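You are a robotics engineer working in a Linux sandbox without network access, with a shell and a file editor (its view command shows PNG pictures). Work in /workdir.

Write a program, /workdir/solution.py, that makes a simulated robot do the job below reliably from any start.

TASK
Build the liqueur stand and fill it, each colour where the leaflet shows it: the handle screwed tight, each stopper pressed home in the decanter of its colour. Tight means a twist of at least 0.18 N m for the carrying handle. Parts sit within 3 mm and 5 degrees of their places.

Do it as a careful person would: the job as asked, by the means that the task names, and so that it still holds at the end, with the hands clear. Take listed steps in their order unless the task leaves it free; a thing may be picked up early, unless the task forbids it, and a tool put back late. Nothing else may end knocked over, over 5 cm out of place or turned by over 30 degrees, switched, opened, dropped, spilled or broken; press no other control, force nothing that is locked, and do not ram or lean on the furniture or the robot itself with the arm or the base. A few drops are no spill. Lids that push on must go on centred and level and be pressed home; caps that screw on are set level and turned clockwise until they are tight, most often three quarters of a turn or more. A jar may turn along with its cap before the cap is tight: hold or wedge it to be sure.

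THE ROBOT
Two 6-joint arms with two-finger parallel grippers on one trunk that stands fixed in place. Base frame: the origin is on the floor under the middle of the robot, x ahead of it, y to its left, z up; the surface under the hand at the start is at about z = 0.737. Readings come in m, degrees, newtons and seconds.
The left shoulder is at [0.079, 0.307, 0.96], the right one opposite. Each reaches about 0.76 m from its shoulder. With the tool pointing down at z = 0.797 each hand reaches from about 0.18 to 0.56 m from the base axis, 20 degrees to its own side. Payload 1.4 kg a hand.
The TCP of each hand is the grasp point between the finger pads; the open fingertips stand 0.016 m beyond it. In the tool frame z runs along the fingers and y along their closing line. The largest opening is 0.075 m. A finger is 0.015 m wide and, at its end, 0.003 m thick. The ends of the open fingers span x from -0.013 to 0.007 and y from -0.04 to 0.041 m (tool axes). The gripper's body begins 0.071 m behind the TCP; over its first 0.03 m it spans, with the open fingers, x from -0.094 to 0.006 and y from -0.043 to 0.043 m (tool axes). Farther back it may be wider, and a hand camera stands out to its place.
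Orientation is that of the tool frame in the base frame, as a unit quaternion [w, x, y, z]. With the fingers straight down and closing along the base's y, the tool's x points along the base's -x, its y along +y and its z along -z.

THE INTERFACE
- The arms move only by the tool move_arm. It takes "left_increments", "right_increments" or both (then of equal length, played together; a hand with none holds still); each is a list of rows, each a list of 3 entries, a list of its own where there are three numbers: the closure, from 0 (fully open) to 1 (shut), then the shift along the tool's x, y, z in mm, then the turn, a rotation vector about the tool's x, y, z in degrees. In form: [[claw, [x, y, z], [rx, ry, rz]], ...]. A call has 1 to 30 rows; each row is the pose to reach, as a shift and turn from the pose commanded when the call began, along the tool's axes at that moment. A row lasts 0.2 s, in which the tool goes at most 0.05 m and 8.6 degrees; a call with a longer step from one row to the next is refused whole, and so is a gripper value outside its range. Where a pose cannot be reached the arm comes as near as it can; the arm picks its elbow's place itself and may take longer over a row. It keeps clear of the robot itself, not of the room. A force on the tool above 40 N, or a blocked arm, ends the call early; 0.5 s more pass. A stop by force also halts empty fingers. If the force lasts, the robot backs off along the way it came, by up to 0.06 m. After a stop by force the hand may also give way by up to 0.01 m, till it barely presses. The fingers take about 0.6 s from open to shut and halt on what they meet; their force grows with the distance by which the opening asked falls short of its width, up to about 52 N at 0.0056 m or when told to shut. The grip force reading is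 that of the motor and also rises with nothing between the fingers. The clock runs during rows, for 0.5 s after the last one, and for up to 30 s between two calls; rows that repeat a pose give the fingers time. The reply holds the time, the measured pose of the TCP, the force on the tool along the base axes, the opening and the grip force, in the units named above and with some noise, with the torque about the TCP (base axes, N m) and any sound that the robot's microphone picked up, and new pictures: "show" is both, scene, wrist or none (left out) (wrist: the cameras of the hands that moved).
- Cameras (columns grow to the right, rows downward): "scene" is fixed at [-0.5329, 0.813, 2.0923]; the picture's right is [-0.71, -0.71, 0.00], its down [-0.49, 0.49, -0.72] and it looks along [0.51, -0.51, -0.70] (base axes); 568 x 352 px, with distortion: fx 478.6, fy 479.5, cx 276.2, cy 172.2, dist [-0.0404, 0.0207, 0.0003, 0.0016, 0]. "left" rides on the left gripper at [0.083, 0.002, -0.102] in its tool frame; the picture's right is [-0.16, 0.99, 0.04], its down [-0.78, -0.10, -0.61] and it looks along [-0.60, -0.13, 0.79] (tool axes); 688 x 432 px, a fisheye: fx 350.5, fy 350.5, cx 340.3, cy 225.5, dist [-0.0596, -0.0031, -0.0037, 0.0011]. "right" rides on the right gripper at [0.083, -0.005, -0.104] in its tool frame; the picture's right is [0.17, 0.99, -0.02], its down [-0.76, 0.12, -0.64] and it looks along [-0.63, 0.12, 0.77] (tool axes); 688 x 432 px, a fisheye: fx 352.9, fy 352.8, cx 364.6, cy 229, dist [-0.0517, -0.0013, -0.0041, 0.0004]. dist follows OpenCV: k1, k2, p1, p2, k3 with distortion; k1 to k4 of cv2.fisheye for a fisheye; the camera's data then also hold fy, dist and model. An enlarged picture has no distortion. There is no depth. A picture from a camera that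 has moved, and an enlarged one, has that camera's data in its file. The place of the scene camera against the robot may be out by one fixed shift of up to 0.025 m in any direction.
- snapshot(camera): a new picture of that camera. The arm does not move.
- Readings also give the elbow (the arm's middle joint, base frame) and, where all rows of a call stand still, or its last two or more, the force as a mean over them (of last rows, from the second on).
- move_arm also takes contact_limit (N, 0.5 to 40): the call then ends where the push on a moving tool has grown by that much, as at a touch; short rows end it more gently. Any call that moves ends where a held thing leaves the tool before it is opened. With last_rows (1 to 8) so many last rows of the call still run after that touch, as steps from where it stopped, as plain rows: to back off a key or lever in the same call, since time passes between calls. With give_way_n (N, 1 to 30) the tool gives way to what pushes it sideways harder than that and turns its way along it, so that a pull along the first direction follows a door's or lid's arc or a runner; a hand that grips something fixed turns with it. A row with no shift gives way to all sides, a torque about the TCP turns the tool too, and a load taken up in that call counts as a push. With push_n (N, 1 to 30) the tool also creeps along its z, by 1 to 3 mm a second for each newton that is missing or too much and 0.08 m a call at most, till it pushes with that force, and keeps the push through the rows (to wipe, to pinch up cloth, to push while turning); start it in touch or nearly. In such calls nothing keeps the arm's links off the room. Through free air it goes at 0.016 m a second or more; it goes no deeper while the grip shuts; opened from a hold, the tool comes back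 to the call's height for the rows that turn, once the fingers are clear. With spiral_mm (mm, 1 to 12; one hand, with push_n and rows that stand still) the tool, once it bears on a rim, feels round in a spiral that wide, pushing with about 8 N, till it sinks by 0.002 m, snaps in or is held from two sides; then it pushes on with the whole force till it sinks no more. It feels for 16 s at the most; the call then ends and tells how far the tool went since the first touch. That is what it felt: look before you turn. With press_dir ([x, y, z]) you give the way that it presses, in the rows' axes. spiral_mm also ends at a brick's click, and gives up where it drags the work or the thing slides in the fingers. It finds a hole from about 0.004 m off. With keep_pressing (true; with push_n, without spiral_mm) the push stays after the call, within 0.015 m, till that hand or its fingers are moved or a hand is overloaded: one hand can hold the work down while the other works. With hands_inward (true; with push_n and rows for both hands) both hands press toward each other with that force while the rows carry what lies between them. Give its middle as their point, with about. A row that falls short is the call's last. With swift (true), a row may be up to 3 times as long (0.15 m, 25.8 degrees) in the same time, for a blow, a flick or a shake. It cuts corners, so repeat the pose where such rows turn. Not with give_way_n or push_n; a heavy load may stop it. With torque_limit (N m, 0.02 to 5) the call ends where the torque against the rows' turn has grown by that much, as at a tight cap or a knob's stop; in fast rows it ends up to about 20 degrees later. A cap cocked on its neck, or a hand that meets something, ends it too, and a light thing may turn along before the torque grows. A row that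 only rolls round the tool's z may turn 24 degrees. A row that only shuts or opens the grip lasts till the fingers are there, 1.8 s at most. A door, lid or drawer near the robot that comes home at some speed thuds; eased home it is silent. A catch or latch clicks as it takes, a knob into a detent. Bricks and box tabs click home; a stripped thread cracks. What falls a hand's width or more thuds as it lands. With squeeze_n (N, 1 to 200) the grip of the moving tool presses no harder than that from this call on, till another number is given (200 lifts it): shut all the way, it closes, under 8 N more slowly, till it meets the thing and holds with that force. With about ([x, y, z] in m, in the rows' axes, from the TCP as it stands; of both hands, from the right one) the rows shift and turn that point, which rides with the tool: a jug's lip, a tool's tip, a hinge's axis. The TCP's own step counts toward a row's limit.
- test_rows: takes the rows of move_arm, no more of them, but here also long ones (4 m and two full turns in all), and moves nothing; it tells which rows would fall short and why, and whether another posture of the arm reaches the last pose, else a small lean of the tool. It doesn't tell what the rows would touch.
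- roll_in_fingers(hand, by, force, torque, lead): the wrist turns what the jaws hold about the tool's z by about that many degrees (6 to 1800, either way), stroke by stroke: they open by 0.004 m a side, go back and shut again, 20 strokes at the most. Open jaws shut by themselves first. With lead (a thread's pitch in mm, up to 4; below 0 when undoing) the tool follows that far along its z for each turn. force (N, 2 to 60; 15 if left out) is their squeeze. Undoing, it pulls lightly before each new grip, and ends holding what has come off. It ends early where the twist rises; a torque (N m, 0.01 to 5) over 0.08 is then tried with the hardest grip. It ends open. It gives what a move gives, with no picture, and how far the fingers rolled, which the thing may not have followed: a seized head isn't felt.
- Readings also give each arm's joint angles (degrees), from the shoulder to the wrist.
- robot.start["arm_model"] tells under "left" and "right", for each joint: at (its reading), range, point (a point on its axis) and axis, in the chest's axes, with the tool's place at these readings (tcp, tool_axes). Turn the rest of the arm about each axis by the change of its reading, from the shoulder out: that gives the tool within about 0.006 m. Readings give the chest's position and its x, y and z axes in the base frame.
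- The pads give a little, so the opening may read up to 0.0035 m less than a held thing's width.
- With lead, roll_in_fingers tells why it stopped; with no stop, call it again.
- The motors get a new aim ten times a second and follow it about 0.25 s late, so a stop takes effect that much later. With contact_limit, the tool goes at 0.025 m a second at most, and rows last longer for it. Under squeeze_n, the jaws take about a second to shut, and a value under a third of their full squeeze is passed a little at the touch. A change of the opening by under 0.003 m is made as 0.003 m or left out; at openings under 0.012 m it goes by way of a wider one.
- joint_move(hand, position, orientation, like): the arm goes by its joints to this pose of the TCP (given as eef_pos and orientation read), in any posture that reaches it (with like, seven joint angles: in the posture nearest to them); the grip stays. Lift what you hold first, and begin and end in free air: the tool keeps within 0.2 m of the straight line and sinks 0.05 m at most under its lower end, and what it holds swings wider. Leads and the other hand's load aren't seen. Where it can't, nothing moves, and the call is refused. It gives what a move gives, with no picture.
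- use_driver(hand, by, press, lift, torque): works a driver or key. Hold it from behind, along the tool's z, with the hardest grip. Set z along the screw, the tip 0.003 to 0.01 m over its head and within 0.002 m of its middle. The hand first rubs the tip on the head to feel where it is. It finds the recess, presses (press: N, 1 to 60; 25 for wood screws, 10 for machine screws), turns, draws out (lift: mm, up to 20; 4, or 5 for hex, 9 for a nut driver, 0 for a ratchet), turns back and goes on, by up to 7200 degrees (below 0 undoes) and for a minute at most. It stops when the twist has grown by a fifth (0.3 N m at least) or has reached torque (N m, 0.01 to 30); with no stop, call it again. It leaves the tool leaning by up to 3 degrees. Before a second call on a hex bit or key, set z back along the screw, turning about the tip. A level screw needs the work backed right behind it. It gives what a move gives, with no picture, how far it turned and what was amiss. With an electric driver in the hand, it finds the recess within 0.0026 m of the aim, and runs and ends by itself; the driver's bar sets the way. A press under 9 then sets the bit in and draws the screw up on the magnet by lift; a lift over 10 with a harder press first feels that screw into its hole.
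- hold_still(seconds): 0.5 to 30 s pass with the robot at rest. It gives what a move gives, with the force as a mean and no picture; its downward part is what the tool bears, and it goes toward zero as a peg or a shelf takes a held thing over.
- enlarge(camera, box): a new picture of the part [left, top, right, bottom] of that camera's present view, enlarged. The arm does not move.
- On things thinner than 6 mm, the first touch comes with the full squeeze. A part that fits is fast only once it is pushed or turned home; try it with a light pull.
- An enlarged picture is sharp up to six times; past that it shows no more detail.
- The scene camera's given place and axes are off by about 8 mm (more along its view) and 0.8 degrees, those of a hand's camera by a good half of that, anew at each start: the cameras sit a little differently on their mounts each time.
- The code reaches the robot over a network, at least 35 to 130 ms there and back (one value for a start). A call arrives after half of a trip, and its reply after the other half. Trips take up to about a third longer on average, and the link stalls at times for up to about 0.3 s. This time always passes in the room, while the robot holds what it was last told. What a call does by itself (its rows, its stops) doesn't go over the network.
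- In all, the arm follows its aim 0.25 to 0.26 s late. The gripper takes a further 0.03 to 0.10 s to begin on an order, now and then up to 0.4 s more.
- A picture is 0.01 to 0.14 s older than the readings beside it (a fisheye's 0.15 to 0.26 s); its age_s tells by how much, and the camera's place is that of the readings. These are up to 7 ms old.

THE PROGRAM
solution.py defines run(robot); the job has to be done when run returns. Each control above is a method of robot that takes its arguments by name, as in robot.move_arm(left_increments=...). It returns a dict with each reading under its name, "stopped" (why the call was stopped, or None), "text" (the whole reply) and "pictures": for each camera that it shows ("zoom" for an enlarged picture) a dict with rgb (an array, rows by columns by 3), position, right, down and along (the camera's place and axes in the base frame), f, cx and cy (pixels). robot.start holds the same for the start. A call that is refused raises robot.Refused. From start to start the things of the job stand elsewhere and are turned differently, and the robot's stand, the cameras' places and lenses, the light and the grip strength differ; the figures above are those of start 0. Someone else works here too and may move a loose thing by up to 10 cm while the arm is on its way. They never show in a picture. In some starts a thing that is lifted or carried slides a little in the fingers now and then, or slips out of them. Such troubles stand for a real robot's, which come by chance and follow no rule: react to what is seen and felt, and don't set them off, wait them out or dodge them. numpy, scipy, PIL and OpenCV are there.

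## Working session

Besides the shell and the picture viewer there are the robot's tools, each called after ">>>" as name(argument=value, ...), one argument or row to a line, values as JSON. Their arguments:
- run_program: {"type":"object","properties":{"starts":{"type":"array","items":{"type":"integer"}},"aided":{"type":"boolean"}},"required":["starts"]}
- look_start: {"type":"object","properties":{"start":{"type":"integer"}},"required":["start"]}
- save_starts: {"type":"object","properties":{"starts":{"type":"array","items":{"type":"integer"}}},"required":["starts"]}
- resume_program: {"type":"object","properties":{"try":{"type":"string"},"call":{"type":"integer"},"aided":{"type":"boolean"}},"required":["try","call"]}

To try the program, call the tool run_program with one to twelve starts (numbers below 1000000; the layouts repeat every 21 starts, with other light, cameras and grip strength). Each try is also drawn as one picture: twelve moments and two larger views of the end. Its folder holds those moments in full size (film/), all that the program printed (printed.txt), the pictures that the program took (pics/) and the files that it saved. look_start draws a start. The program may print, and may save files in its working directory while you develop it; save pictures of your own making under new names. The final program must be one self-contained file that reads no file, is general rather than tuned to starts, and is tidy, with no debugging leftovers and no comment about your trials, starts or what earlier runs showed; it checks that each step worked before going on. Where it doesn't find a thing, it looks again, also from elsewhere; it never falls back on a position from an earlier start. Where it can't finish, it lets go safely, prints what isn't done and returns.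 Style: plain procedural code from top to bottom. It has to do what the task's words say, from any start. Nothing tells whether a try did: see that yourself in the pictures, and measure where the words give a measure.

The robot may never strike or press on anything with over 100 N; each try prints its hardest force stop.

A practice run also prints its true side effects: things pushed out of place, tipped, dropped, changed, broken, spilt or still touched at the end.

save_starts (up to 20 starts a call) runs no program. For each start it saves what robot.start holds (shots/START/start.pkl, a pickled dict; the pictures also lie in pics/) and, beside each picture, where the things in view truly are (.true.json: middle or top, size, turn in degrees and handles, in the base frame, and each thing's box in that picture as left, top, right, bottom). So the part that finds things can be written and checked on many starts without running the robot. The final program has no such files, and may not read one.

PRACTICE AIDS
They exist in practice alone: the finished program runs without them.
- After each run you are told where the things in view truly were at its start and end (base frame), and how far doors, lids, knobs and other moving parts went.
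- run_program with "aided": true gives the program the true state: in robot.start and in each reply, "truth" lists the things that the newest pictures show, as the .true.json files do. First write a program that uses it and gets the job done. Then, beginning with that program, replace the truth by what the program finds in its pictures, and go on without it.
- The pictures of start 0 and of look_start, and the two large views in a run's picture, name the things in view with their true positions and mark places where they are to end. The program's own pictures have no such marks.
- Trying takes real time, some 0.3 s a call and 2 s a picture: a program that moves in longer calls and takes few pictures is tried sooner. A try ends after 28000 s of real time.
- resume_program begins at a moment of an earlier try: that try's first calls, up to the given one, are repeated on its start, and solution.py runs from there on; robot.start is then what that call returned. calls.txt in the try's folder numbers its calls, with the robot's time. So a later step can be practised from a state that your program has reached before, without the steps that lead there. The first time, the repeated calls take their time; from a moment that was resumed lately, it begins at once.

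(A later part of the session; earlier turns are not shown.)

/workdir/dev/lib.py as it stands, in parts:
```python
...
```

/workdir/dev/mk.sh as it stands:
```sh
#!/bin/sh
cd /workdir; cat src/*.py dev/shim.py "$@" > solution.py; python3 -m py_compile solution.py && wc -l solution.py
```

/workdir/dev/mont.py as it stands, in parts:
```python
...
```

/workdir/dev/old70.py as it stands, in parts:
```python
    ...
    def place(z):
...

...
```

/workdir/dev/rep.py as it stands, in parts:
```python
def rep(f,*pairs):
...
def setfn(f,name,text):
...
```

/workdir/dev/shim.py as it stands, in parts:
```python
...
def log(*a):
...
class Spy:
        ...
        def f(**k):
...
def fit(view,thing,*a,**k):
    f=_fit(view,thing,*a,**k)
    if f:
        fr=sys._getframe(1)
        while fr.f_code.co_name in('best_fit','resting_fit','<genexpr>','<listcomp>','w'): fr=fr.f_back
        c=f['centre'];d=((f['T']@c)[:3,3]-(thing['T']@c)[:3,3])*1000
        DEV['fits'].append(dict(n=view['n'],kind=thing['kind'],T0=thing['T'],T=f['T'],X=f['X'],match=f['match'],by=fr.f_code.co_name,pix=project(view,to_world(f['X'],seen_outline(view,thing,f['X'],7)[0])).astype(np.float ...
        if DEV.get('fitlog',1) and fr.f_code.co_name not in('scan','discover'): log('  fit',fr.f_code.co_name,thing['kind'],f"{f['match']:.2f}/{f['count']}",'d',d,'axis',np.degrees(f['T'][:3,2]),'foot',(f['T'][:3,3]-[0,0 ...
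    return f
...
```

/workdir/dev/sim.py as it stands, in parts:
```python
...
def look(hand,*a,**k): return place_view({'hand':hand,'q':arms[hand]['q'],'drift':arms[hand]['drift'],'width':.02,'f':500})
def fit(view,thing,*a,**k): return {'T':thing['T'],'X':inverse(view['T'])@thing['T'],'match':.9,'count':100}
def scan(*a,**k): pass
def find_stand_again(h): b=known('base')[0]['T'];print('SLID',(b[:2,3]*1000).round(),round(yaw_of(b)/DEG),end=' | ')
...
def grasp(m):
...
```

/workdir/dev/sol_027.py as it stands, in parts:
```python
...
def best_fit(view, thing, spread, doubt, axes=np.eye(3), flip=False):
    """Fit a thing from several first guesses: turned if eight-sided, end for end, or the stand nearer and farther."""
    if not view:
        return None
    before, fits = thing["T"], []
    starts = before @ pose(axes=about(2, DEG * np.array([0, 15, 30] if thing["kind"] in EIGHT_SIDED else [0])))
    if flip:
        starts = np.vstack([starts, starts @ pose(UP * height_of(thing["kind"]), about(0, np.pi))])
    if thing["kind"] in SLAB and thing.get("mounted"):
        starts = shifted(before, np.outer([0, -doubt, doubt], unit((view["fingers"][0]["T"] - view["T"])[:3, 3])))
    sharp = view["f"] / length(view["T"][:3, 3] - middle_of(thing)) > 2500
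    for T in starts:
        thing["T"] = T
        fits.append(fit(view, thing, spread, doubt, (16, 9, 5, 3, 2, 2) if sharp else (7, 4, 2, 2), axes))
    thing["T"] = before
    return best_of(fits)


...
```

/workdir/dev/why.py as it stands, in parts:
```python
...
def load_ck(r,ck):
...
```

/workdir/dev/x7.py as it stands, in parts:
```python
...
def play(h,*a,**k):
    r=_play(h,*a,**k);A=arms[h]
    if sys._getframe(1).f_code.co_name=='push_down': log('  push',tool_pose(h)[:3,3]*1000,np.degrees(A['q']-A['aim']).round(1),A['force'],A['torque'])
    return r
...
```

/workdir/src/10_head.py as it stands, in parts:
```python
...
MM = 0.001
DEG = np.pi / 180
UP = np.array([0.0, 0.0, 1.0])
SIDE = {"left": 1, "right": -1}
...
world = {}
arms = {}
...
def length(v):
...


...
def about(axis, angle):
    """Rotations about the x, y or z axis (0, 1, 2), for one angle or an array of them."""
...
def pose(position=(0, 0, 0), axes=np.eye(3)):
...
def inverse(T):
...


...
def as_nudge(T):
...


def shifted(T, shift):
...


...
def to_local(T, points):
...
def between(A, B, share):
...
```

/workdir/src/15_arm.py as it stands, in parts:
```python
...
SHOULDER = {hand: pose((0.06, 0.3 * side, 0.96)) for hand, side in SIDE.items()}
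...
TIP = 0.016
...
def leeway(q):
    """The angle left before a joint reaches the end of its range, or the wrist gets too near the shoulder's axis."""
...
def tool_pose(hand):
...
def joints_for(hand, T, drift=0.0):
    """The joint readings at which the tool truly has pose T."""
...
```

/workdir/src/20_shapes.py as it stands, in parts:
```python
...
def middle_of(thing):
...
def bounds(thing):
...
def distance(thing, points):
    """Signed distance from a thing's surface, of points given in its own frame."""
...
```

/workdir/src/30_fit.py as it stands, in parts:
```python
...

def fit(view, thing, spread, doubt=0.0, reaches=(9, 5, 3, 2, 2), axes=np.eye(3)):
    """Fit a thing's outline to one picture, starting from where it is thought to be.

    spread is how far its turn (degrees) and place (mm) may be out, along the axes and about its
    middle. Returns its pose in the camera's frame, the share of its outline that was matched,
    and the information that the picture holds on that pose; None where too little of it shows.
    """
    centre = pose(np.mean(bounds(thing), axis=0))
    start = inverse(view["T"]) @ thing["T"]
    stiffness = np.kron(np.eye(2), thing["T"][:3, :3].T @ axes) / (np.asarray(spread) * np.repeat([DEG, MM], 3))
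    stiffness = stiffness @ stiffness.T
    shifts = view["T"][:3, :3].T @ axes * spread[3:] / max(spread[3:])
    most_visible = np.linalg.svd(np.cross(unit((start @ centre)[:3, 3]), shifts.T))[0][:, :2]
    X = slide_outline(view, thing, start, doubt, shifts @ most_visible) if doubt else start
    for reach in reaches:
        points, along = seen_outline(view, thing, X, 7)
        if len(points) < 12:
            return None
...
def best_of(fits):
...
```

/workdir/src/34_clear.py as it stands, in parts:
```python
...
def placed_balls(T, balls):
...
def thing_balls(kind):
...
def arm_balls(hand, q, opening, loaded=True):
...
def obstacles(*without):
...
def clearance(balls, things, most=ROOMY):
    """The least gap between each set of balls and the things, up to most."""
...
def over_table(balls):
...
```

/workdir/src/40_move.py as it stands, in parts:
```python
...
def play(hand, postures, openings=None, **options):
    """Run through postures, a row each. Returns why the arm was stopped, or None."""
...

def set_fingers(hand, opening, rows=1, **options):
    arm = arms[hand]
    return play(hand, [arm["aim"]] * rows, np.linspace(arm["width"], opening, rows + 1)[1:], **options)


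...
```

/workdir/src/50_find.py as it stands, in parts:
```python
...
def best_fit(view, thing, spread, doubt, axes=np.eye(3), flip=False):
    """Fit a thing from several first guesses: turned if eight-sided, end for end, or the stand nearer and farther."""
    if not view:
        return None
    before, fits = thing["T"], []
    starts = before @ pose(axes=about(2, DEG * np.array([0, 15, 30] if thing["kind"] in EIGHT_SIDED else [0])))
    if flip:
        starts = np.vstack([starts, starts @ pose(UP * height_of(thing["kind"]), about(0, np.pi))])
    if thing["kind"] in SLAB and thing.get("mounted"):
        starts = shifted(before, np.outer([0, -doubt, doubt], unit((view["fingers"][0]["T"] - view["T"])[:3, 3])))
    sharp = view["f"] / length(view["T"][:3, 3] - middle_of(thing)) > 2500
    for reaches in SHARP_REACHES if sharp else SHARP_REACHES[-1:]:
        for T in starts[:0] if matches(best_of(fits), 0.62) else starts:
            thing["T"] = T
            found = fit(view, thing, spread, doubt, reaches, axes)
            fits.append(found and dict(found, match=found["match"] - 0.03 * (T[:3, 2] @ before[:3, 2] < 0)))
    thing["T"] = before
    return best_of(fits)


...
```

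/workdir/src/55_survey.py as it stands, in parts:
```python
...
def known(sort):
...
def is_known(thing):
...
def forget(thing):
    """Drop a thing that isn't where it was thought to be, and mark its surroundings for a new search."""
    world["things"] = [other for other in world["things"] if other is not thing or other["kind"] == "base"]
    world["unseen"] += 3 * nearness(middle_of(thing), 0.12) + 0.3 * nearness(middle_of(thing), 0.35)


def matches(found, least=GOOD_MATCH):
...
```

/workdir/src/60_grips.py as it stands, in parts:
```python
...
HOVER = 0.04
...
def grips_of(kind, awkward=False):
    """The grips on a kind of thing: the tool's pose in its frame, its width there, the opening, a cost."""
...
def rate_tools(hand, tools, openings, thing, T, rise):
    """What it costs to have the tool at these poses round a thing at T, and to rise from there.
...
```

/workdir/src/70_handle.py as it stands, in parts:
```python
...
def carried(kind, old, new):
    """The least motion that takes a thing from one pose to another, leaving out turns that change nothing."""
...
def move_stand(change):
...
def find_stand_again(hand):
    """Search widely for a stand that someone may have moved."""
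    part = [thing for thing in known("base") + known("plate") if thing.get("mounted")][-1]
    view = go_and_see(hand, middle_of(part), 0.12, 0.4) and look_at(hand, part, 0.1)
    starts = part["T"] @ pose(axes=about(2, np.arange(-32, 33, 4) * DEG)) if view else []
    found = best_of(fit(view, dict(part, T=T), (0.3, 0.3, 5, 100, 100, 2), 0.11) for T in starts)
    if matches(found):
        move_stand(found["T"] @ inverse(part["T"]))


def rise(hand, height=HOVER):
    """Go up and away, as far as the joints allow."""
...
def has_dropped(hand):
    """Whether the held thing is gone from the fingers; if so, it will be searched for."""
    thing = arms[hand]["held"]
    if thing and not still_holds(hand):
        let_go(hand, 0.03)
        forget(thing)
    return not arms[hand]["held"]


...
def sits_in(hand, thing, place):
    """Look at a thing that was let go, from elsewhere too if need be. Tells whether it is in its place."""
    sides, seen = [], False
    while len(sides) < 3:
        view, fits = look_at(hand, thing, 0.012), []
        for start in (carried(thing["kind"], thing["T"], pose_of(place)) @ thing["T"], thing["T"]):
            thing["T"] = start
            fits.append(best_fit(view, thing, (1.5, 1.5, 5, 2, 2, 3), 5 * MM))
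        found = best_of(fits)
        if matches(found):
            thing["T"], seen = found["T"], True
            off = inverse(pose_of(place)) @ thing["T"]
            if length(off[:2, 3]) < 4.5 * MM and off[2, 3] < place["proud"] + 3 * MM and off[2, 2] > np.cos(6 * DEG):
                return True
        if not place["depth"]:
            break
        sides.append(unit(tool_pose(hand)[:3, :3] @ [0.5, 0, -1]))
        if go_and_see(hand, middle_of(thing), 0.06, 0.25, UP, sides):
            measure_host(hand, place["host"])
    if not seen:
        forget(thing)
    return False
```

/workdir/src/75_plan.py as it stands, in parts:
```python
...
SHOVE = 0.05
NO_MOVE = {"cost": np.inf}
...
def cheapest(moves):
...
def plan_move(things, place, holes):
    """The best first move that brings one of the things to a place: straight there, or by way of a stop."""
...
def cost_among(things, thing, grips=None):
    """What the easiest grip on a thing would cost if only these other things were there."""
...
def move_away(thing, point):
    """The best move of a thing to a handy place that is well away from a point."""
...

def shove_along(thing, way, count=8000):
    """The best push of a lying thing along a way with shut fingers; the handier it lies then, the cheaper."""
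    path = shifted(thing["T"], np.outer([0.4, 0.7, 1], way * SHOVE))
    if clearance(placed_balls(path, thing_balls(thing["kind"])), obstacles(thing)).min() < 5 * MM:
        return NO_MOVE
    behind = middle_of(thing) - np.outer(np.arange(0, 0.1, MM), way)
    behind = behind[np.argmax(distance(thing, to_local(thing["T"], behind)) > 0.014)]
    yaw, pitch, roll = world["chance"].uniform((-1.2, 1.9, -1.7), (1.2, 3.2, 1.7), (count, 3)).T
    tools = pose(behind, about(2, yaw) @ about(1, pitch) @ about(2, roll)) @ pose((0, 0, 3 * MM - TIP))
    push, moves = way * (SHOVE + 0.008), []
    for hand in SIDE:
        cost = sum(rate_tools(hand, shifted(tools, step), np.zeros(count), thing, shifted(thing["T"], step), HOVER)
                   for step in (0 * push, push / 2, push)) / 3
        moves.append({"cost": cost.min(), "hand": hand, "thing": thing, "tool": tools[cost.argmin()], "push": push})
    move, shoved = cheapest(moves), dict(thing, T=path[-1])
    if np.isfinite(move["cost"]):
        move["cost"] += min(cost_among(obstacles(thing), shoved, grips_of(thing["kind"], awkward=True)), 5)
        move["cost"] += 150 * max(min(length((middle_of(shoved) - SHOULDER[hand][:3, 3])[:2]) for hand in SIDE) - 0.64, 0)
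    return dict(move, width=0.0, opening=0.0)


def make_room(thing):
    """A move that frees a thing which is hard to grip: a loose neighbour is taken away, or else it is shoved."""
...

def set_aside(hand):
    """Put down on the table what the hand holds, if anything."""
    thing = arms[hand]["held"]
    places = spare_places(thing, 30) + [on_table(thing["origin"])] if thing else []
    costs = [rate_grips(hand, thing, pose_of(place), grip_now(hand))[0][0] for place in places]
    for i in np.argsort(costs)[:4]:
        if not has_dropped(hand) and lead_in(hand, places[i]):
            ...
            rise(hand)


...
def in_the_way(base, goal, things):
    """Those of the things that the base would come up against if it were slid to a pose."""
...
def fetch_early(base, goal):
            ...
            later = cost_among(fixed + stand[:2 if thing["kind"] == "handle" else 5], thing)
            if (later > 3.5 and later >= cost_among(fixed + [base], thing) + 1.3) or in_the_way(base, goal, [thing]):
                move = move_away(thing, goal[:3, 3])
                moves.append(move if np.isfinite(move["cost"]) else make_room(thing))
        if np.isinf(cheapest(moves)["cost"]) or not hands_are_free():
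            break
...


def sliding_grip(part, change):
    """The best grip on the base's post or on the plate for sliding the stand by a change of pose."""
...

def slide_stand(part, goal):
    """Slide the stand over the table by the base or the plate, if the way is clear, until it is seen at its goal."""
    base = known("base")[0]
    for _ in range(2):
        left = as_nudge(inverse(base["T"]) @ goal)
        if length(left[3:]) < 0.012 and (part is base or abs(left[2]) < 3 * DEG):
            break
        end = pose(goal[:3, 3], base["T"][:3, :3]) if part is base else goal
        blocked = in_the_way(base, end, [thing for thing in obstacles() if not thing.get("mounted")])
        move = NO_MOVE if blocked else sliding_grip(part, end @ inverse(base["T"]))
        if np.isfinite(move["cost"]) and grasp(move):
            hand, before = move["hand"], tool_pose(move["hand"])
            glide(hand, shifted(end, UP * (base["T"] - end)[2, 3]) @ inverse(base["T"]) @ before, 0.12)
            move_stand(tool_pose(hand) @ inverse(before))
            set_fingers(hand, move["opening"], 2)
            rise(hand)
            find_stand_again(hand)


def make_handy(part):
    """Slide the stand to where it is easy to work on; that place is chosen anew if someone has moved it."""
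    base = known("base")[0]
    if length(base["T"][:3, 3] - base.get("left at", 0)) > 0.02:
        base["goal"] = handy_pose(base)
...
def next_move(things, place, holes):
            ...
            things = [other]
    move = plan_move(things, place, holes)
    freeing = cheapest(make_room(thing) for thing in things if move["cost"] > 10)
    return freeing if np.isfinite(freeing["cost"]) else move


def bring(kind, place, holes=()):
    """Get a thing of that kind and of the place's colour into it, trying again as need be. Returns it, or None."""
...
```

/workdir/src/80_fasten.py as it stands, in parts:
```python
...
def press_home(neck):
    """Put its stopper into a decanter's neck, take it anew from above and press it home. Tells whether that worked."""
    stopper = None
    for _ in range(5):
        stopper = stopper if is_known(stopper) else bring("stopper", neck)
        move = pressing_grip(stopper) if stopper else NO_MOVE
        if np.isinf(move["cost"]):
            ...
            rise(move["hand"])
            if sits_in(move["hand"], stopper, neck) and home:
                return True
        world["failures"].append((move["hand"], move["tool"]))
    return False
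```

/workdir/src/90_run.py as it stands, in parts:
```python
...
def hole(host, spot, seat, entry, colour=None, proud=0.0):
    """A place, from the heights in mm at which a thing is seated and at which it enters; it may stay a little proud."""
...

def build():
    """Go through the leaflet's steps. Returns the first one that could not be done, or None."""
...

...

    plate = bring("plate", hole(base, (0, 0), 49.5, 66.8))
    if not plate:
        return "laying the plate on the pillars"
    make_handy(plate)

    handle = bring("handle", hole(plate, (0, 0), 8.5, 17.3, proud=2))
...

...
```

```bash
cd /workdir/dev; ls ../runs/029_start184/ck_* | tr '\n' ' '; cat > t1.py <<'EOF'
from why import *
import lib
for ck in sys.argv[1:]:
  load_ck('029_184',ck)
  t=[t for t in known('stopper') if middle_of(t)[0]>.7][0];print(middle_of(t),t['T'][:3,2],known('base')[0]['T'][:3,3])
  for a in range(0,360,15):
    way=about(2,a*DEG)[:,0]
    path = shifted(t["T"], np.outer([0.4, 0.7, 1], way * SHOVE))
    room=clearance(placed_balls(path, thing_balls('stopper')), obstacles(t)).min()
    behind = middle_of(t) - np.outer(np.arange(0, 0.1, MM), way)
    behind = behind[np.argmax(distance(t, to_local(t["T"], behind)) > 0.014)]
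    yaw, pitch, roll = world["chance"].uniform((-1.2, 1.9, -1.7), (1.2, 3.2, 1.7), (30000, 3)).T
    tools = pose(behind, about(2, yaw) @ about(1, pitch) @ about(2, roll)) @ pose((0, 0, 3 * MM - TIP))
    s=f'{a} room {room*1000:.0f}'
    for h in SIDE:
        ok=np.ones(len(tools),bool)
        for st in (0,.5,1): ok&=leeway(joints_for(h,shifted(tools,way*.058*st)))>DEG
        s+=f' | {h} reach {ok.sum()}'
        if ok.any():
            T=tools[ok];s+=' '+str([int(np.isfinite(rate_tools(h,shifted(T,way*.058*st),np.zeros(len(T)),t,shifted(t['T'],way*.058*st),HOVER)).sum()) for st in (0,.5,1)])
            B=arm_balls(h,joints_for(h,T),0.,False)
            s+=f" table {(over_table(B)<.0004).sum()} "+' '.join(f"{o['kind']}{n}" for o in obstacles() if (n:=(clearance(B,[o])<.001).sum()))
    print(s)
EOF
python3 t1.py $(ls ../runs/029_start184/ck_* | sed -E 's/.*ck_([0-9]+).pkl/\1/' | sort -n | sed -n '1p;$p')
```

```text
../runs/029_start184/ck_110.pkl ../runs/029_start184/ck_128.pkl ../runs/029_start184/ck_189.pkl ../runs/029_start184/ck_223.pkl ../runs/029_start184/ck_248.pkl ../runs/029_start184/ck_274.pkl ../runs/029_start184/ck_339.pkl ../runs/029_start184/ck_476.pkl ../runs/029_start184/ck_499.pkl ../runs/029_start184/ck_523.pkl ../runs/029_start184/ck_549.pkl ../runs/029_start184/ck_576.pkl ../runs/029_start184/ck_601.pkl ../runs/029_start184/ck_628.pkl ../runs/029_start184/ck_656.pkl ../runs/029_start184/ck_681.pkl ../runs/029_start184/ck_723.pkl [ 0.72  -0.006  0.751] [-0.72   0.693 -0.005] [ 0.556 -0.076  0.738]
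0 room 20 | left reach 294 [0, 0, 0] table 222 base294 plate57 rest57 | right reach 571 [0, 0, 0] table 412 base571 glass13 decanter91
15 room 19 | left reach 407 [0, 0, 0] table 297 base407 plate73 rest63 | right reach 404 [0, 0, 0] table 297 base404 glass2 decanter57
30 room 22 | left reach 703 [0, 0, 18] table 447 base703 plate108 rest61 | right reach 287 [0, 0, 0] table 199 base287 decanter40
45 room 28 | left reach 1195 [0, 0, 38] table 748 base1183 plate138 rest8 | right reach 291 [0, 0, 0] table 221 base291 decanter16
60 room 35 | left reach 1711 [0, 0, 78] table 1000 base1678 stopper67 plate129 | right reach 588 [0, 0, 0] table 394 base588 glass12 decanter26
75 room 40 | left reach 1651 [0, 0, 34] table 1009 base1629 stopper218 plate133 | right reach 928 [0, 0, 0] table 615 base928 glass63 decanter12
90 room 40 | left reach 1039 [0, 0, 0] table 639 base1038 stopper314 plate79 | right reach 1507 [0, 0, 0] table 937 base1507 glass225 decanter12
105 room 40 | left reach 403 [0, 0, 0] table 278 base403 stopper208 plate33 | right reach 2207 [55, 21, 16] table 1273 base2124 glass571 decanter2
120 room 36 | left reach 91 [0, 0, 0] table 90 base91 stopper91 plate4 | right reach 2163 [71, 13, 12] table 1273 base2018 glass535 stopper35 decanter1
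135 room 26 | left reach 23 [0, 0, 0] table 23 base23 stopper23 | right reach 1419 [42, 0, 0] table 863 base1304 glass360 stopper514 decanter3
150 room 17 | left reach 0 | right reach 788 [16, 0, 0] table 495 base706 glass296 stopper571 decanter2
165 room 12 | left reach 20 [0, 0, 0] table 20 base20 stopper20 | right reach 444 [0, 0, 0] table 311 base389 glass230 stopper441 decanter1
180 room 10 | left reach 162 [0, 0, 0] table 138 base146 stopper162 plate14 | right reach 393 [0, 0, 0] table 292 base379 glass168 stopper393 decanter4
195 room 11 | left reach 433 [0, 0, 0] table 299 base385 stopper414 plate64 rest29 | right reach 403 [0, 0, 0] table 271 base390 glass183 stopper403 decanter3
210 room 15 | left reach 781 [9, 0, 0] table 519 base680 stopper555 plate174 rest95 | right reach 366 [0, 0, 0] table 277 base366 glass158 stopper366 decanter3
225 room 23 | left reach 1326 [16, 0, 0] table 836 base1128 stopper619 plate371 rest234 | right reach 576 [0, 0, 0] table 393 base576 glass173 stopper576 plate5 decanter6
240 room 33 | left reach 1767 [86, 0, 1] table 1035 base1367 stopper430 plate490 rest318 | right reach 714 [0, 0, 0] table 482 base714 glass169 stopper713 plate6 decanter2
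255 room 40 | left reach 1660 [48, 0, 0] table 984 base1275 stopper91 plate630 rest372 | right reach 937 [0, 0, 0] table 590 base937 glass164 stopper847 plate14 rest3 decanter6
270 room 40 | left reach 1117 [4, 0, 0] table 671 base986 plate460 rest283 | right reach 1427 [0, 0, 0] table 857 base1427 glass213 stopper952 plate36 rest15 decanter4
285 room 40 | left reach 838 [1, 0, 0] table 531 base763 plate334 rest231 | right reach 2069 [4, 7, 21] table 1285 base2060 glass231 stopper479 plate65 rest39 decanter28
300 room 40 | left reach 661 [0, 0, 0] table 465 base625 plate293 rest204 | right reach 2135 [40, 25, 61] table 1258 base2092 glass139 stopper64 plate78 rest49 decanter54
315 room 39 | left reach 465 [0, 0, 0] table 331 base459 plate200 rest129 | right reach 1780 [0, 0, 26] table 1104 base1780 glass117 plate52 rest32 decanter102
330 room 30 | left reach 378 [0, 0, 0] table 273 base378 plate138 rest78 | right reach 1379 [0, 0, 9] table 868 base1379 glass54 plate16 rest2 decanter101
345 room 24 | left reach 342 [0, 0, 0] table 244 base342 plate83 rest69 | right reach 1066 [0, 0, 1] table 700 base1066 glass32 plate4 decanter133
[ 0.72  -0.006  0.751] [-0.72   0.693 -0.005] [ 0.546 -0.06   0.741]
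0 room 20 | left reach 281 [0, 0, 0] table 211 base281 glass1 glass281 plate281 pillar272 rest47 decanter61 handle118 decanter264 glass127 | right reach 567 [0, 0, 0] table 410 base567 glass231 glass516 glass41 glass471 plate567 pillar150 pillar222 decanter515 stopper272 handle564 glass122 decanter479 glass567
15 room 19 | left reach 405 [0, 0, 0] table 262 base405 glass3 glass7 glass405 plate405 pillar346 rest71 decanter98 handle162 decanter371 glass250 | right reach 365 [0, 0, 0] table 256 base365 glass170 glass351 glass9 glass302 plate365 pillar80 pillar199 decanter363 stopper226 handle363 glass106 decanter309 glass365
30 room 22 | left reach 682 [0, 0, 1] table 460 base682 glass44 glass27 glass682 plate682 pillar468 rest63 decanter171 handle278 decanter582 glass528 | right reach 286 [0, 0, 0] table 212 base286 glass109 glass285 glass244 plate286 pillar59 pillar202 decanter286 stopper227 handle281 glass142 decanter200 glass286
45 room 28 | left reach 1125 [0, 0, 0] table 699 base1125 glass1 glass174 glass32 glass1123 plate1125 pillar512 rest7 decanter289 handle426 decanter836 glass921 | right reach 349 [0, 0, 0] table 261 base349 glass121 glass348 glass293 plate349 pillar84 pillar1 pillar277 decanter349 stopper298 handle319 glass178 decanter182 glass349
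60 room 35 | left reach 1744 [0, 0, 2] table 1031 base1727 glass3 glass412 glass53 glass1691 stopper61 plate1735 pillar521 decanter424 stopper3 handle643 decanter1157 glass1417 | right reach 617 [0, 0, 0] table 435 base617 glass114 glass617 glass380 plate617 pillar92 pillar9 pillar450 decanter617 stopper546 handle455 glass210 decanter208 glass604
75 room 40 | left reach 1700 [0, 0, 0] table 1039 base1599 glass360 glass35 glass1575 stopper226 plate1653 pillar359 decanter392 handle415 decanter909 glass1296 | right reach 995 [0, 0, 0] table 662 base995 glass124 glass992 glass478 plate995 pillar92 pillar14 pillar716 decanter990 stopper889 handle567 glass217 decanter187 glass937
90 room 40 | left reach 1051 [0, 0, 0] table 695 base983 glass249 glass21 glass985 stopper338 plate1015 pillar155 decanter248 handle138 decanter495 glass848 | right reach 1529 [0, 0, 0] table 947 base1529 glass132 glass1518 glass3 glass585 plate1529 pillar63 pillar9 pillar1034 decanter1426 stopper1281 handle715 glass196 decanter133 glass1326
105 room 40 | left reach 420 [0, 0, 0] table 309 base388 glass148 glass1 glass412 stopper211 plate418 pillar99 decanter131 handle11 decanter193 glass402 | right reach 2137 [0, 0, 0] table 1299 base2119 glass134 glass2028 glass7 glass602 plate2137 pillar4 pillar1357 decanter1870 stopper1719 handle922 glass183 decanter175 glass1634
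120 room 40 | left reach 85 [0, 0, 0] table 85 base69 glass37 glass82 stopper85 plate85 pillar57 decanter46 decanter30 glass85 | right reach 2146 [0, 0, 0] table 1261 base2083 glass138 glass1958 glass4 glass541 stopper42 plate2139 pillar2 pillar1193 decanter1883 stopper1771 handle1103 glass172 decanter220 glass1692
135 room 40 | left reach 21 [0, 0, 0] table 21 base18 glass6 glass21 stopper21 plate21 pillar21 decanter6 decanter2 glass21 | right reach 1444 [0, 0, 0] table 890 base1323 glass119 glass1346 glass2 glass328 stopper522 plate1433 pillar700 decanter1354 stopper1259 handle830 glass147 decanter140 glass1148
150 room 40 | left reach 0 | right reach 763 [0, 0, 0] table 513 base658 glass87 glass724 glass128 stopper559 plate758 pillar295 decanter758 stopper691 handle470 glass121 decanter48 glass653
165 room 35 | left reach 9 [0, 0, 0] table 9 base7 glass2 glass7 stopper9 plate9 pillar9 glass7 | right reach 436 [0, 0, 0] table 316 base353 glass63 glass405 glass66 stopper432 plate436 pillar82 decanter436 stopper383 handle305 glass76 decanter34 glass406
180 room 30 | left reach 167 [0, 0, 0] table 140 base115 glass53 glass98 stopper167 plate161 pillar78 decanter9 glass106 | right reach 405 [0, 0, 0] table 294 base351 glass70 glass344 glass111 stopper405 plate405 pillar26 decanter400 stopper331 handle311 glass81 decanter52 glass392
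195 room 28 | left reach 436 [0, 0, 0] table 316 base281 glass80 glass245 stopper420 plate376 pillar96 rest34 decanter45 glass232 | right reach 379 [0, 0, 0] table 277 base325 glass79 glass282 glass1 glass136 stopper379 plate379 decanter366 stopper295 handle327 glass65 decanter59 glass377
210 room 29 | left reach 779 [0, 0, 0] table 507 base483 glass110 glass459 stopper540 plate580 pillar134 pillar1 rest118 decanter69 glass314 | right reach 377 [0, 0, 0] table 262 base319 glass73 glass268 glass7 glass192 stopper377 plate377 pillar28 pillar4 decanter328 stopper274 handle318 glass53 decanter84 glass375
225 room 33 | left reach 1250 [2, 0, 0] table 785 base754 glass143 glass746 stopper601 plate909 pillar261 pillar1 rest211 decanter137 glass426 | right reach 576 [0, 0, 0] table 405 base516 glass133 glass311 glass14 glass379 stopper576 plate575 pillar133 pillar3 decanter425 stopper350 handle530 glass67 decanter179 glass576
240 room 40 | left reach 1725 [1, 0, 0] table 1035 base1077 glass134 glass1036 stopper409 plate1285 pillar412 rest314 decanter185 glass583 | right reach 757 [0, 0, 0] table 493 base691 glass135 glass423 glass40 glass542 stopper757 plate752 pillar193 pillar2 decanter494 stopper444 handle699 glass58 decanter269 glass757
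255 room 40 | left reach 1673 [0, 0, 0] table 1024 base980 glass98 glass984 stopper84 plate1235 pillar551 rest364 decanter194 glass438 | right reach 971 [0, 0, 0] table 623 base928 glass146 glass493 glass45 glass750 stopper890 plate970 pillar269 pillar3 rest5 decanter573 stopper518 handle893 glass62 decanter378 glass970
270 room 40 | left reach 1101 [0, 0, 0] table 690 base749 glass40 glass788 plate951 pillar575 rest238 decanter191 glass302 | right reach 1445 [0, 0, 0] table 902 base1435 glass191 glass772 glass84 glass1184 stopper987 plate1445 pillar461 pillar7 rest18 decanter723 stopper676 handle1306 glass102 decanter657 glass1414
285 room 40 | left reach 845 [0, 0, 0] table 525 base670 glass22 glass680 plate785 pillar587 rest241 decanter6 handle40 decanter253 glass222 | right reach 2012 [0, 0, 0] table 1209 base2003 glass193 glass1058 glass121 glass1681 stopper487 plate2012 pillar739 pillar1 rest38 decanter849 stopper815 handle1703 glass113 decanter1117 glass1905
300 room 40 | left reach 656 [0, 0, 0] table 427 base620 glass6 glass584 plate650 pillar549 rest212 decanter22 handle73 decanter270 glass146 | right reach 2314 [0, 0, 0] table 1392 base2313 glass226 glass1266 glass132 glass1990 stopper68 plate2314 pillar850 pillar4 rest53 decanter764 stopper739 handle1855 glass121 decanter1623 glass2162
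315 room 39 | left reach 464 [0, 0, 0] table 307 base464 glass1 glass440 plate464 pillar445 rest108 decanter29 handle104 decanter288 glass107 | right reach 1832 [0, 0, 0] table 1104 base1832 glass209 glass1174 glass111 glass1630 plate1832 pillar592 pillar185 rest20 decanter775 stopper602 handle1551 glass128 decanter1411 glass1791
330 room 30 | left reach 360 [0, 0, 0] table 263 base360 glass353 plate360 pillar360 rest73 decanter51 handle107 decanter282 glass83 | right reach 1456 [0, 0, 0] table 905 base1456 glass229 glass1090 glass122 glass1304 plate1456 pillar354 pillar308 rest4 decanter860 stopper502 handle1369 glass143 decanter1225 glass1455
345 room 24 | left reach 331 [0, 0, 0] table 244 base331 glass329 plate331 pillar328 rest62 decanter53 handle103 decanter288 glass118 | right reach 1024 [0, 0, 0] table 666 base1024 glass258 glass854 glass120 glass870 plate1024 pillar217 pillar338 decanter770 stopper425 handle1010 glass140 decanter895 glass1024
```

```bash
cd /workdir/dev; cat > e3.py <<'EOF'
from rep import *
setfn('75_plan.py','shove_along','''
def shove_along(thing, way):
    """The best push of a lying thing along a way with shut fingers; the handier it lies then, the cheaper."""
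    path = shifted(thing["T"], np.outer([0.4, 0.7, 1], way * SHOVE))
    if clearance(placed_balls(path, thing_balls(thing["kind"])), obstacles(thing)).min() < 5 * MM:
        return NO_MOVE
    behind = middle_of(thing) - np.outer(np.arange(0, 0.1, MM), way)
    behind = behind[np.argmax(distance(thing, to_local(thing["T"], behind)) > 0.014)]
    push, moves = way * (SHOVE + 0.008), []
    for hand in SIDE:
        x, y, _ = to_local(SHOULDER[hand], behind)
        yaw, pitch, roll = world["chance"].uniform((-0.6, 1.9, -1.7), (0.6, 3.1, 1.7), (8000, 3)).T
        tools = pose(behind, about(2, yaw + np.arctan2(y, x)) @ about(1, pitch) @ about(2, roll)) @ pose((0, 0, 3 * MM - TIP))
        cost = np.zeros(len(tools))
        for step in np.outer([0, 1, 0.5], push):
            free = np.isfinite(cost)
            cost[free] += rate_tools(hand, shifted(tools[free], step), 0 * cost[free], thing, shifted(thing["T"], step), HOVER) / 3
        moves.append({"cost": cost.min(), "hand": hand, "thing": thing, "tool": tools[cost.argmin()], "push": push})
    move, shoved = cheapest(moves), dict(thing, T=path[-1])
    if np.isfinite(move["cost"]):
        move["cost"] += min(cost_among(obstacles(thing), shoved, grips_of(thing["kind"], awkward=True)), 5)
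        move["cost"] += 150 * max(min(length((middle_of(shoved) - SHOULDER[hand][:3, 3])[:2]) for hand in SIDE) - 0.64, 0)
    return dict(move, width=0.0, opening=0.0)
''')
rep('75_plan.py','''            if (later > 3.5 and later >= cost_among(fixed + [base], thing) + 1.3) or in_the_way(base, goal, [thing]):
                move = move_away(thing, goal[:3, 3])
                moves.append(move if np.isfinite(move["cost"]) else make_room(thing))
''','''            if (later > 3.5 and later > min(cost_among(fixed + [base], thing) + 1.3, 7)) or in_the_way(base, goal, [thing]):
                moves.append(unless_too_hard(move_away(thing, goal[:3, 3]), [thing]))
''','''    move = plan_move(things, place, holes)
    freeing = cheapest(make_room(thing) for thing in things if move["cost"] > 10)
    return freeing if np.isfinite(freeing["cost"]) else move
''','''    return unless_too_hard(plan_move(things, place, holes), things)
''','def set_aside(hand):','''def unless_too_hard(move, things):
    """The given move of one of the things; if it is very hard, a move that frees one of them first."""
    freeing = cheapest(make_room(thing) for thing in things if move["cost"] > 10)
    return freeing if np.isfinite(freeing["cost"]) else move


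def set_aside(hand):''')
setfn('75_plan.py','slide_stand','''
def slide_stand(part, goal):
    """Slide the stand over the table by the base or the plate, if the way is clear, until it is seen at its goal.

    A plate that this has raised from its pillars counts as loose again.
    """
    base = known("base")[0]
    for _ in range(2):
        left = as_nudge(inverse(base["T"]) @ goal)
        if not part["mounted"] or (length(left[3:]) < 0.012 and (part is base or abs(left[2]) < 3 * DEG)):
            break
        end = pose(goal[:3, 3], base["T"][:3, :3]) if part is base else goal
        blocked = in_the_way(base, end, [thing for thing in obstacles() if not thing.get("mounted")])
        move = NO_MOVE if blocked else sliding_grip(part, end @ inverse(base["T"]))
        if np.isfinite(move["cost"]) and grasp(move):
            hand, before = move["hand"], tool_pose(move["hand"])
            drag(hand, shifted(end, UP * (base["T"] - end)[2, 3]) @ inverse(base["T"]) @ before)
            move_stand(tool_pose(hand) @ inverse(before))
            set_fingers(hand, move["opening"], 2)
            rise(hand)
            find_stand_again(hand)
            part["mounted"] = part is base or sits_in(hand, part, part["place"])
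''')
rep('40_move.py','def set_fingers(','''def drag(hand, T):
    """Draw what the hand grips to pose T in small steps, allowing in each for what the joints have yielded so far."""
    arm = arms[hand]
    for tool in shifted(between(tool_pose(hand), T, np.minimum(np.arange(1, 17) / 14, 1) ** 1.4), -UP * 0.5 * MM):
        aim = joints_for(hand, tool) + 0.9 * (arm["aim"] - arm["q"])
        if play(hand, np.linspace(arm["aim"], aim, 3)[1:]) or length((tool_pose(hand) - tool)[:3, 3]) > 0.015:
            break
    play(hand, np.linspace(arm["aim"], arm["q"], 6)[1:])


def set_fingers(''')
rep('30_fit.py','''reaches=(9, 5, 3, 2, 2), axes=np.eye(3)):
    """Fit a thing's outline to one picture, starting from where it is thought to be.''','''reaches=(9, 5, 3, 2, 2), axes=np.eye(3), guess=None):
    """Fit a thing's outline to one picture, starting from a guessed pose or else from where it is thought to be.''',
'''    centre = pose(np.mean(bounds(thing), axis=0))
    start = inverse(view["T"]) @ thing["T"]
    stiffness = np.kron(np.eye(2), thing["T"][:3, :3].T @ axes)''','''    centre, guess = pose(np.mean(bounds(thing), axis=0)), thing["T"] if guess is None else guess
    start = inverse(view["T"]) @ guess
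    stiffness = np.kron(np.eye(2), guess[:3, :3].T @ axes)''')
rep('50_find.py','''        for T in starts[:0] if matches(best_of(fits), 0.62) else starts:
            thing["T"] = T
            found = fit(view, thing, spread, doubt, reaches, axes)
            fits.append(found and dict(found, match=found["match"] - 0.03 * (T[:3, 2] @ before[:3, 2] < 0)))
    thing["T"] = before
''','''        for T in starts:
            found = fit(view, thing, spread, doubt, reaches, axes, T)
            fits.append(found and dict(found, match=found["match"] - 0.03 * (T[:3, 2] @ before[:3, 2] < 0)))
        if matches(best_of(fits), 0.62):
            break
''')
rep('70_handle.py','''fit(view, dict(part, T=T), (0.3, 0.3, 5, 100, 100, 2), 0.11) for T in starts)''','''fit(view, part, (1, 1, 5, 100, 100, 2), 0.11, guess=T) for T in starts)''',
'''    sides, seen = [], False
''','''    sides, seen, lean = [], False, (1.2 if thing["kind"] == "plate" and place["depth"] else 6) * DEG
''','np.cos(6 * DEG)','np.cos(lean)',
'''        forget(thing)
        return False
    goal = carried(''','''        if not thing.get("mounted"):
            forget(thing)
        return False
    goal = carried(''')
rep('55_survey.py',''' if other is not thing or other["kind"] == "base"]''',' if other is not thing]')
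rep('90_run.py','''    plate = bring("plate", hole(base, (0, 0), 49.5, 66.8))
    if not plate:
        return "laying the plate on the pillars"
    make_handy(plate)
''','''    plate = lay_plate(base)
    if not plate:
        return "laying the plate on the pillars"
''','def build():','''def lay_plate(base):
    """Lay the plate on the pillars and turn the stand by it as need be. Returns the plate once it lies flat, or None."""
    for _ in range(3):
        plate = bring("plate", hole(base, (0, 0), 49.5, 66.8))
        if not plate:
            break
        make_handy(plate)
        if plate["mounted"]:
            return plate
    return None


def build():''')
rep('80_fasten.py','''            if sits_in(move["hand"], stopper, neck) and home:
                return True
''','''        if sits_in(move["hand"], stopper, neck) and home:
            return True
''','    stopper = None\n','    stopper, home = None, False\n','''        stopper = stopper if is_known(stopper) else bring("stopper", neck)
''','''        if not is_known(stopper):
            stopper, home = bring("stopper", neck), False
''')
rep('/workdir/dev/x7.py',"=='push_down': log('  push',tool_pose(h)[:3,3]*1000,","in('push_down','drag'): log('  push',tool_pose(h)[:3,3]*1000,np.degrees(tool_pose(h)[2,:2]),")
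rep('/workdir/dev/sim.py',"def fit(view,thing,*a,**k): return {'T':thing['T']","def fit(view,thing,*a,**k): return {'T':thing['T']")
rep('/workdir/dev/shim.py',"c=f['centre'];d=","c=f['centre'];d=","'<listcomp>','w')","'<listcomp>','w','best_of')")
EOF
python3 e3.py; sed -n '/^def press_home/,$p' ../src/80_fasten.py; grep -n "fit(view, dict\|fit(.*dict(" ../src/*.py; ./mk.sh dev/x7.py; OMP_NUM_THREADS=1 python3 sim.py 029_184 & OMP_NUM_THREADS=1 python3 sim.py 029_162; wait
```

```text
def press_home(neck):
    """Put its stopper into a decanter's neck, take it anew from above and press it home. Tells whether that worked."""
    stopper, home = None, False
    for _ in range(5):
        if not is_known(stopper):
            stopper, home = bring("stopper", neck), False
        move = pressing_grip(stopper) if stopper else NO_MOVE
        if np.isinf(move["cost"]):
            break
        if grasp(move):
            home = push_down(move["hand"])
            set_fingers(move["hand"], move["opening"], 2)
            rise(move["hand"])
        if sits_in(move["hand"], stopper, neck) and home:
            return True
        world["failures"].append((move["hand"], move["tool"]))
    return False


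2482 solution.py
029_162 CRASH AttributeError: 'code' object has no attribute 'co_namein'. Did you mean: 'co_name'?
clock 2 cpu 16 /tmp/sim9124
029_184 CRASH AttributeError: 'code' object has no attribute 'co_namein'. Did you mean: 'co_name'?
clock 4 cpu 72 /tmp/sim9123
```

```bash
cd /workdir/dev; cat x7.py; sed -i "s/co_namein(/co_name in(/" x7.py; ./mk.sh dev/x7.py; ls -la ../src; wc -l ../src/*.py
```

```text
_swing,_gap=swing,handle_gap
def swing(h,*a,**k):
    r=_swing(h,*a,**k);log('  swing',round(np.degrees(a[2][-1])),arms[h]['force'],arms[h]['torque'],arms[h]['width']);return r
def handle_gap(h,H,p):
    DEV['fitlog']=0;r=_gap(h,H,p);DEV['fitlog']=1;log('  gap',r and round(r*1000,2),_short(p['T']),round(np.degrees(yaw_of(p['T'])),1));return r

_gb,_play=get_bearings,play
def play(h,*a,**k):
    r=_play(h,*a,**k);A=arms[h]
    if sys._getframe(1).f_code.co_namein('push_down','drag'): log('  push',tool_pose(h)[:3,3]*1000,np.degrees(tool_pose(h)[2,:2]),np.degrees(A['q']-A['aim']).round(1),A['force'],A['torque'])
    return r
def get_bearings():
    DEV['fitlog']=0;base,plan=_gb();inventory();log(plan);checkpoint('bearings');DEV['fitlog']=1
    return base,plan
def main(robot):
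    _run(robot);checkpoint('end')
    r=robot.snapshot(camera='scene');pickle.dump((robot.start.get('truth'),r.get('truth')),open('truth.pkl','wb'))
2482 solution.py
total 152
drwxr-xr-x  2 agent agent  4096 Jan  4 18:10 .
drwxr-xr-x 10 agent agent  4096 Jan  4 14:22 ..
-rw-r--r--  1 agent agent  3294 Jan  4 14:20 10_head.py
-rw-r--r--  1 agent agent  4834 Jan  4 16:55 15_arm.py
-rw-r--r--  1 agent agent 10906 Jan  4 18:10 20_shapes.py
-rw-r--r--  1 agent agent  8372 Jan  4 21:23 30_fit.py
-rw-r--r--  1 agent agent  3175 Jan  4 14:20 32_calibrate.py
-rw-r--r--  1 agent agent  6388 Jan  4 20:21 34_clear.py
-rw-r--r--  1 agent agent  8316 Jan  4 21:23 40_move.py
-rw-r--r--  1 agent agent  6617 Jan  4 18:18 45_base.py
-rw-r--r--  1 agent agent  9913 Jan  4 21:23 50_find.py
-rw-r--r--  1 agent agent  9198 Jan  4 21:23 55_survey.py
-rw-r--r--  1 agent agent  7194 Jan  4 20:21 60_grips.py
-rw-r--r--  1 agent agent 10152 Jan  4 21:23 70_handle.py
-rw-r--r--  1 agent agent 16929 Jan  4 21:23 75_plan.py
-rw-r--r--  1 agent agent  5487 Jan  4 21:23 80_fasten.py
-rw-r--r--  1 agent agent  3488 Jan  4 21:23 90_run.py
   119 ../src/10_head.py
   102 ../src/15_arm.py
   230 ../src/20_shapes.py
   158 ../src/30_fit.py
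    58 ../src/32_calibrate.py
   129 ../src/34_clear.py
   175 ../src/40_move.py
   130 ../src/45_base.py
   185 ../src/50_find.py
   190 ../src/55_survey.py
   129 ../src/60_grips.py
   230 ../src/70_handle.py
   328 ../src/75_plan.py
   129 ../src/80_fasten.py
    82 ../src/90_run.py
  2374 total
```

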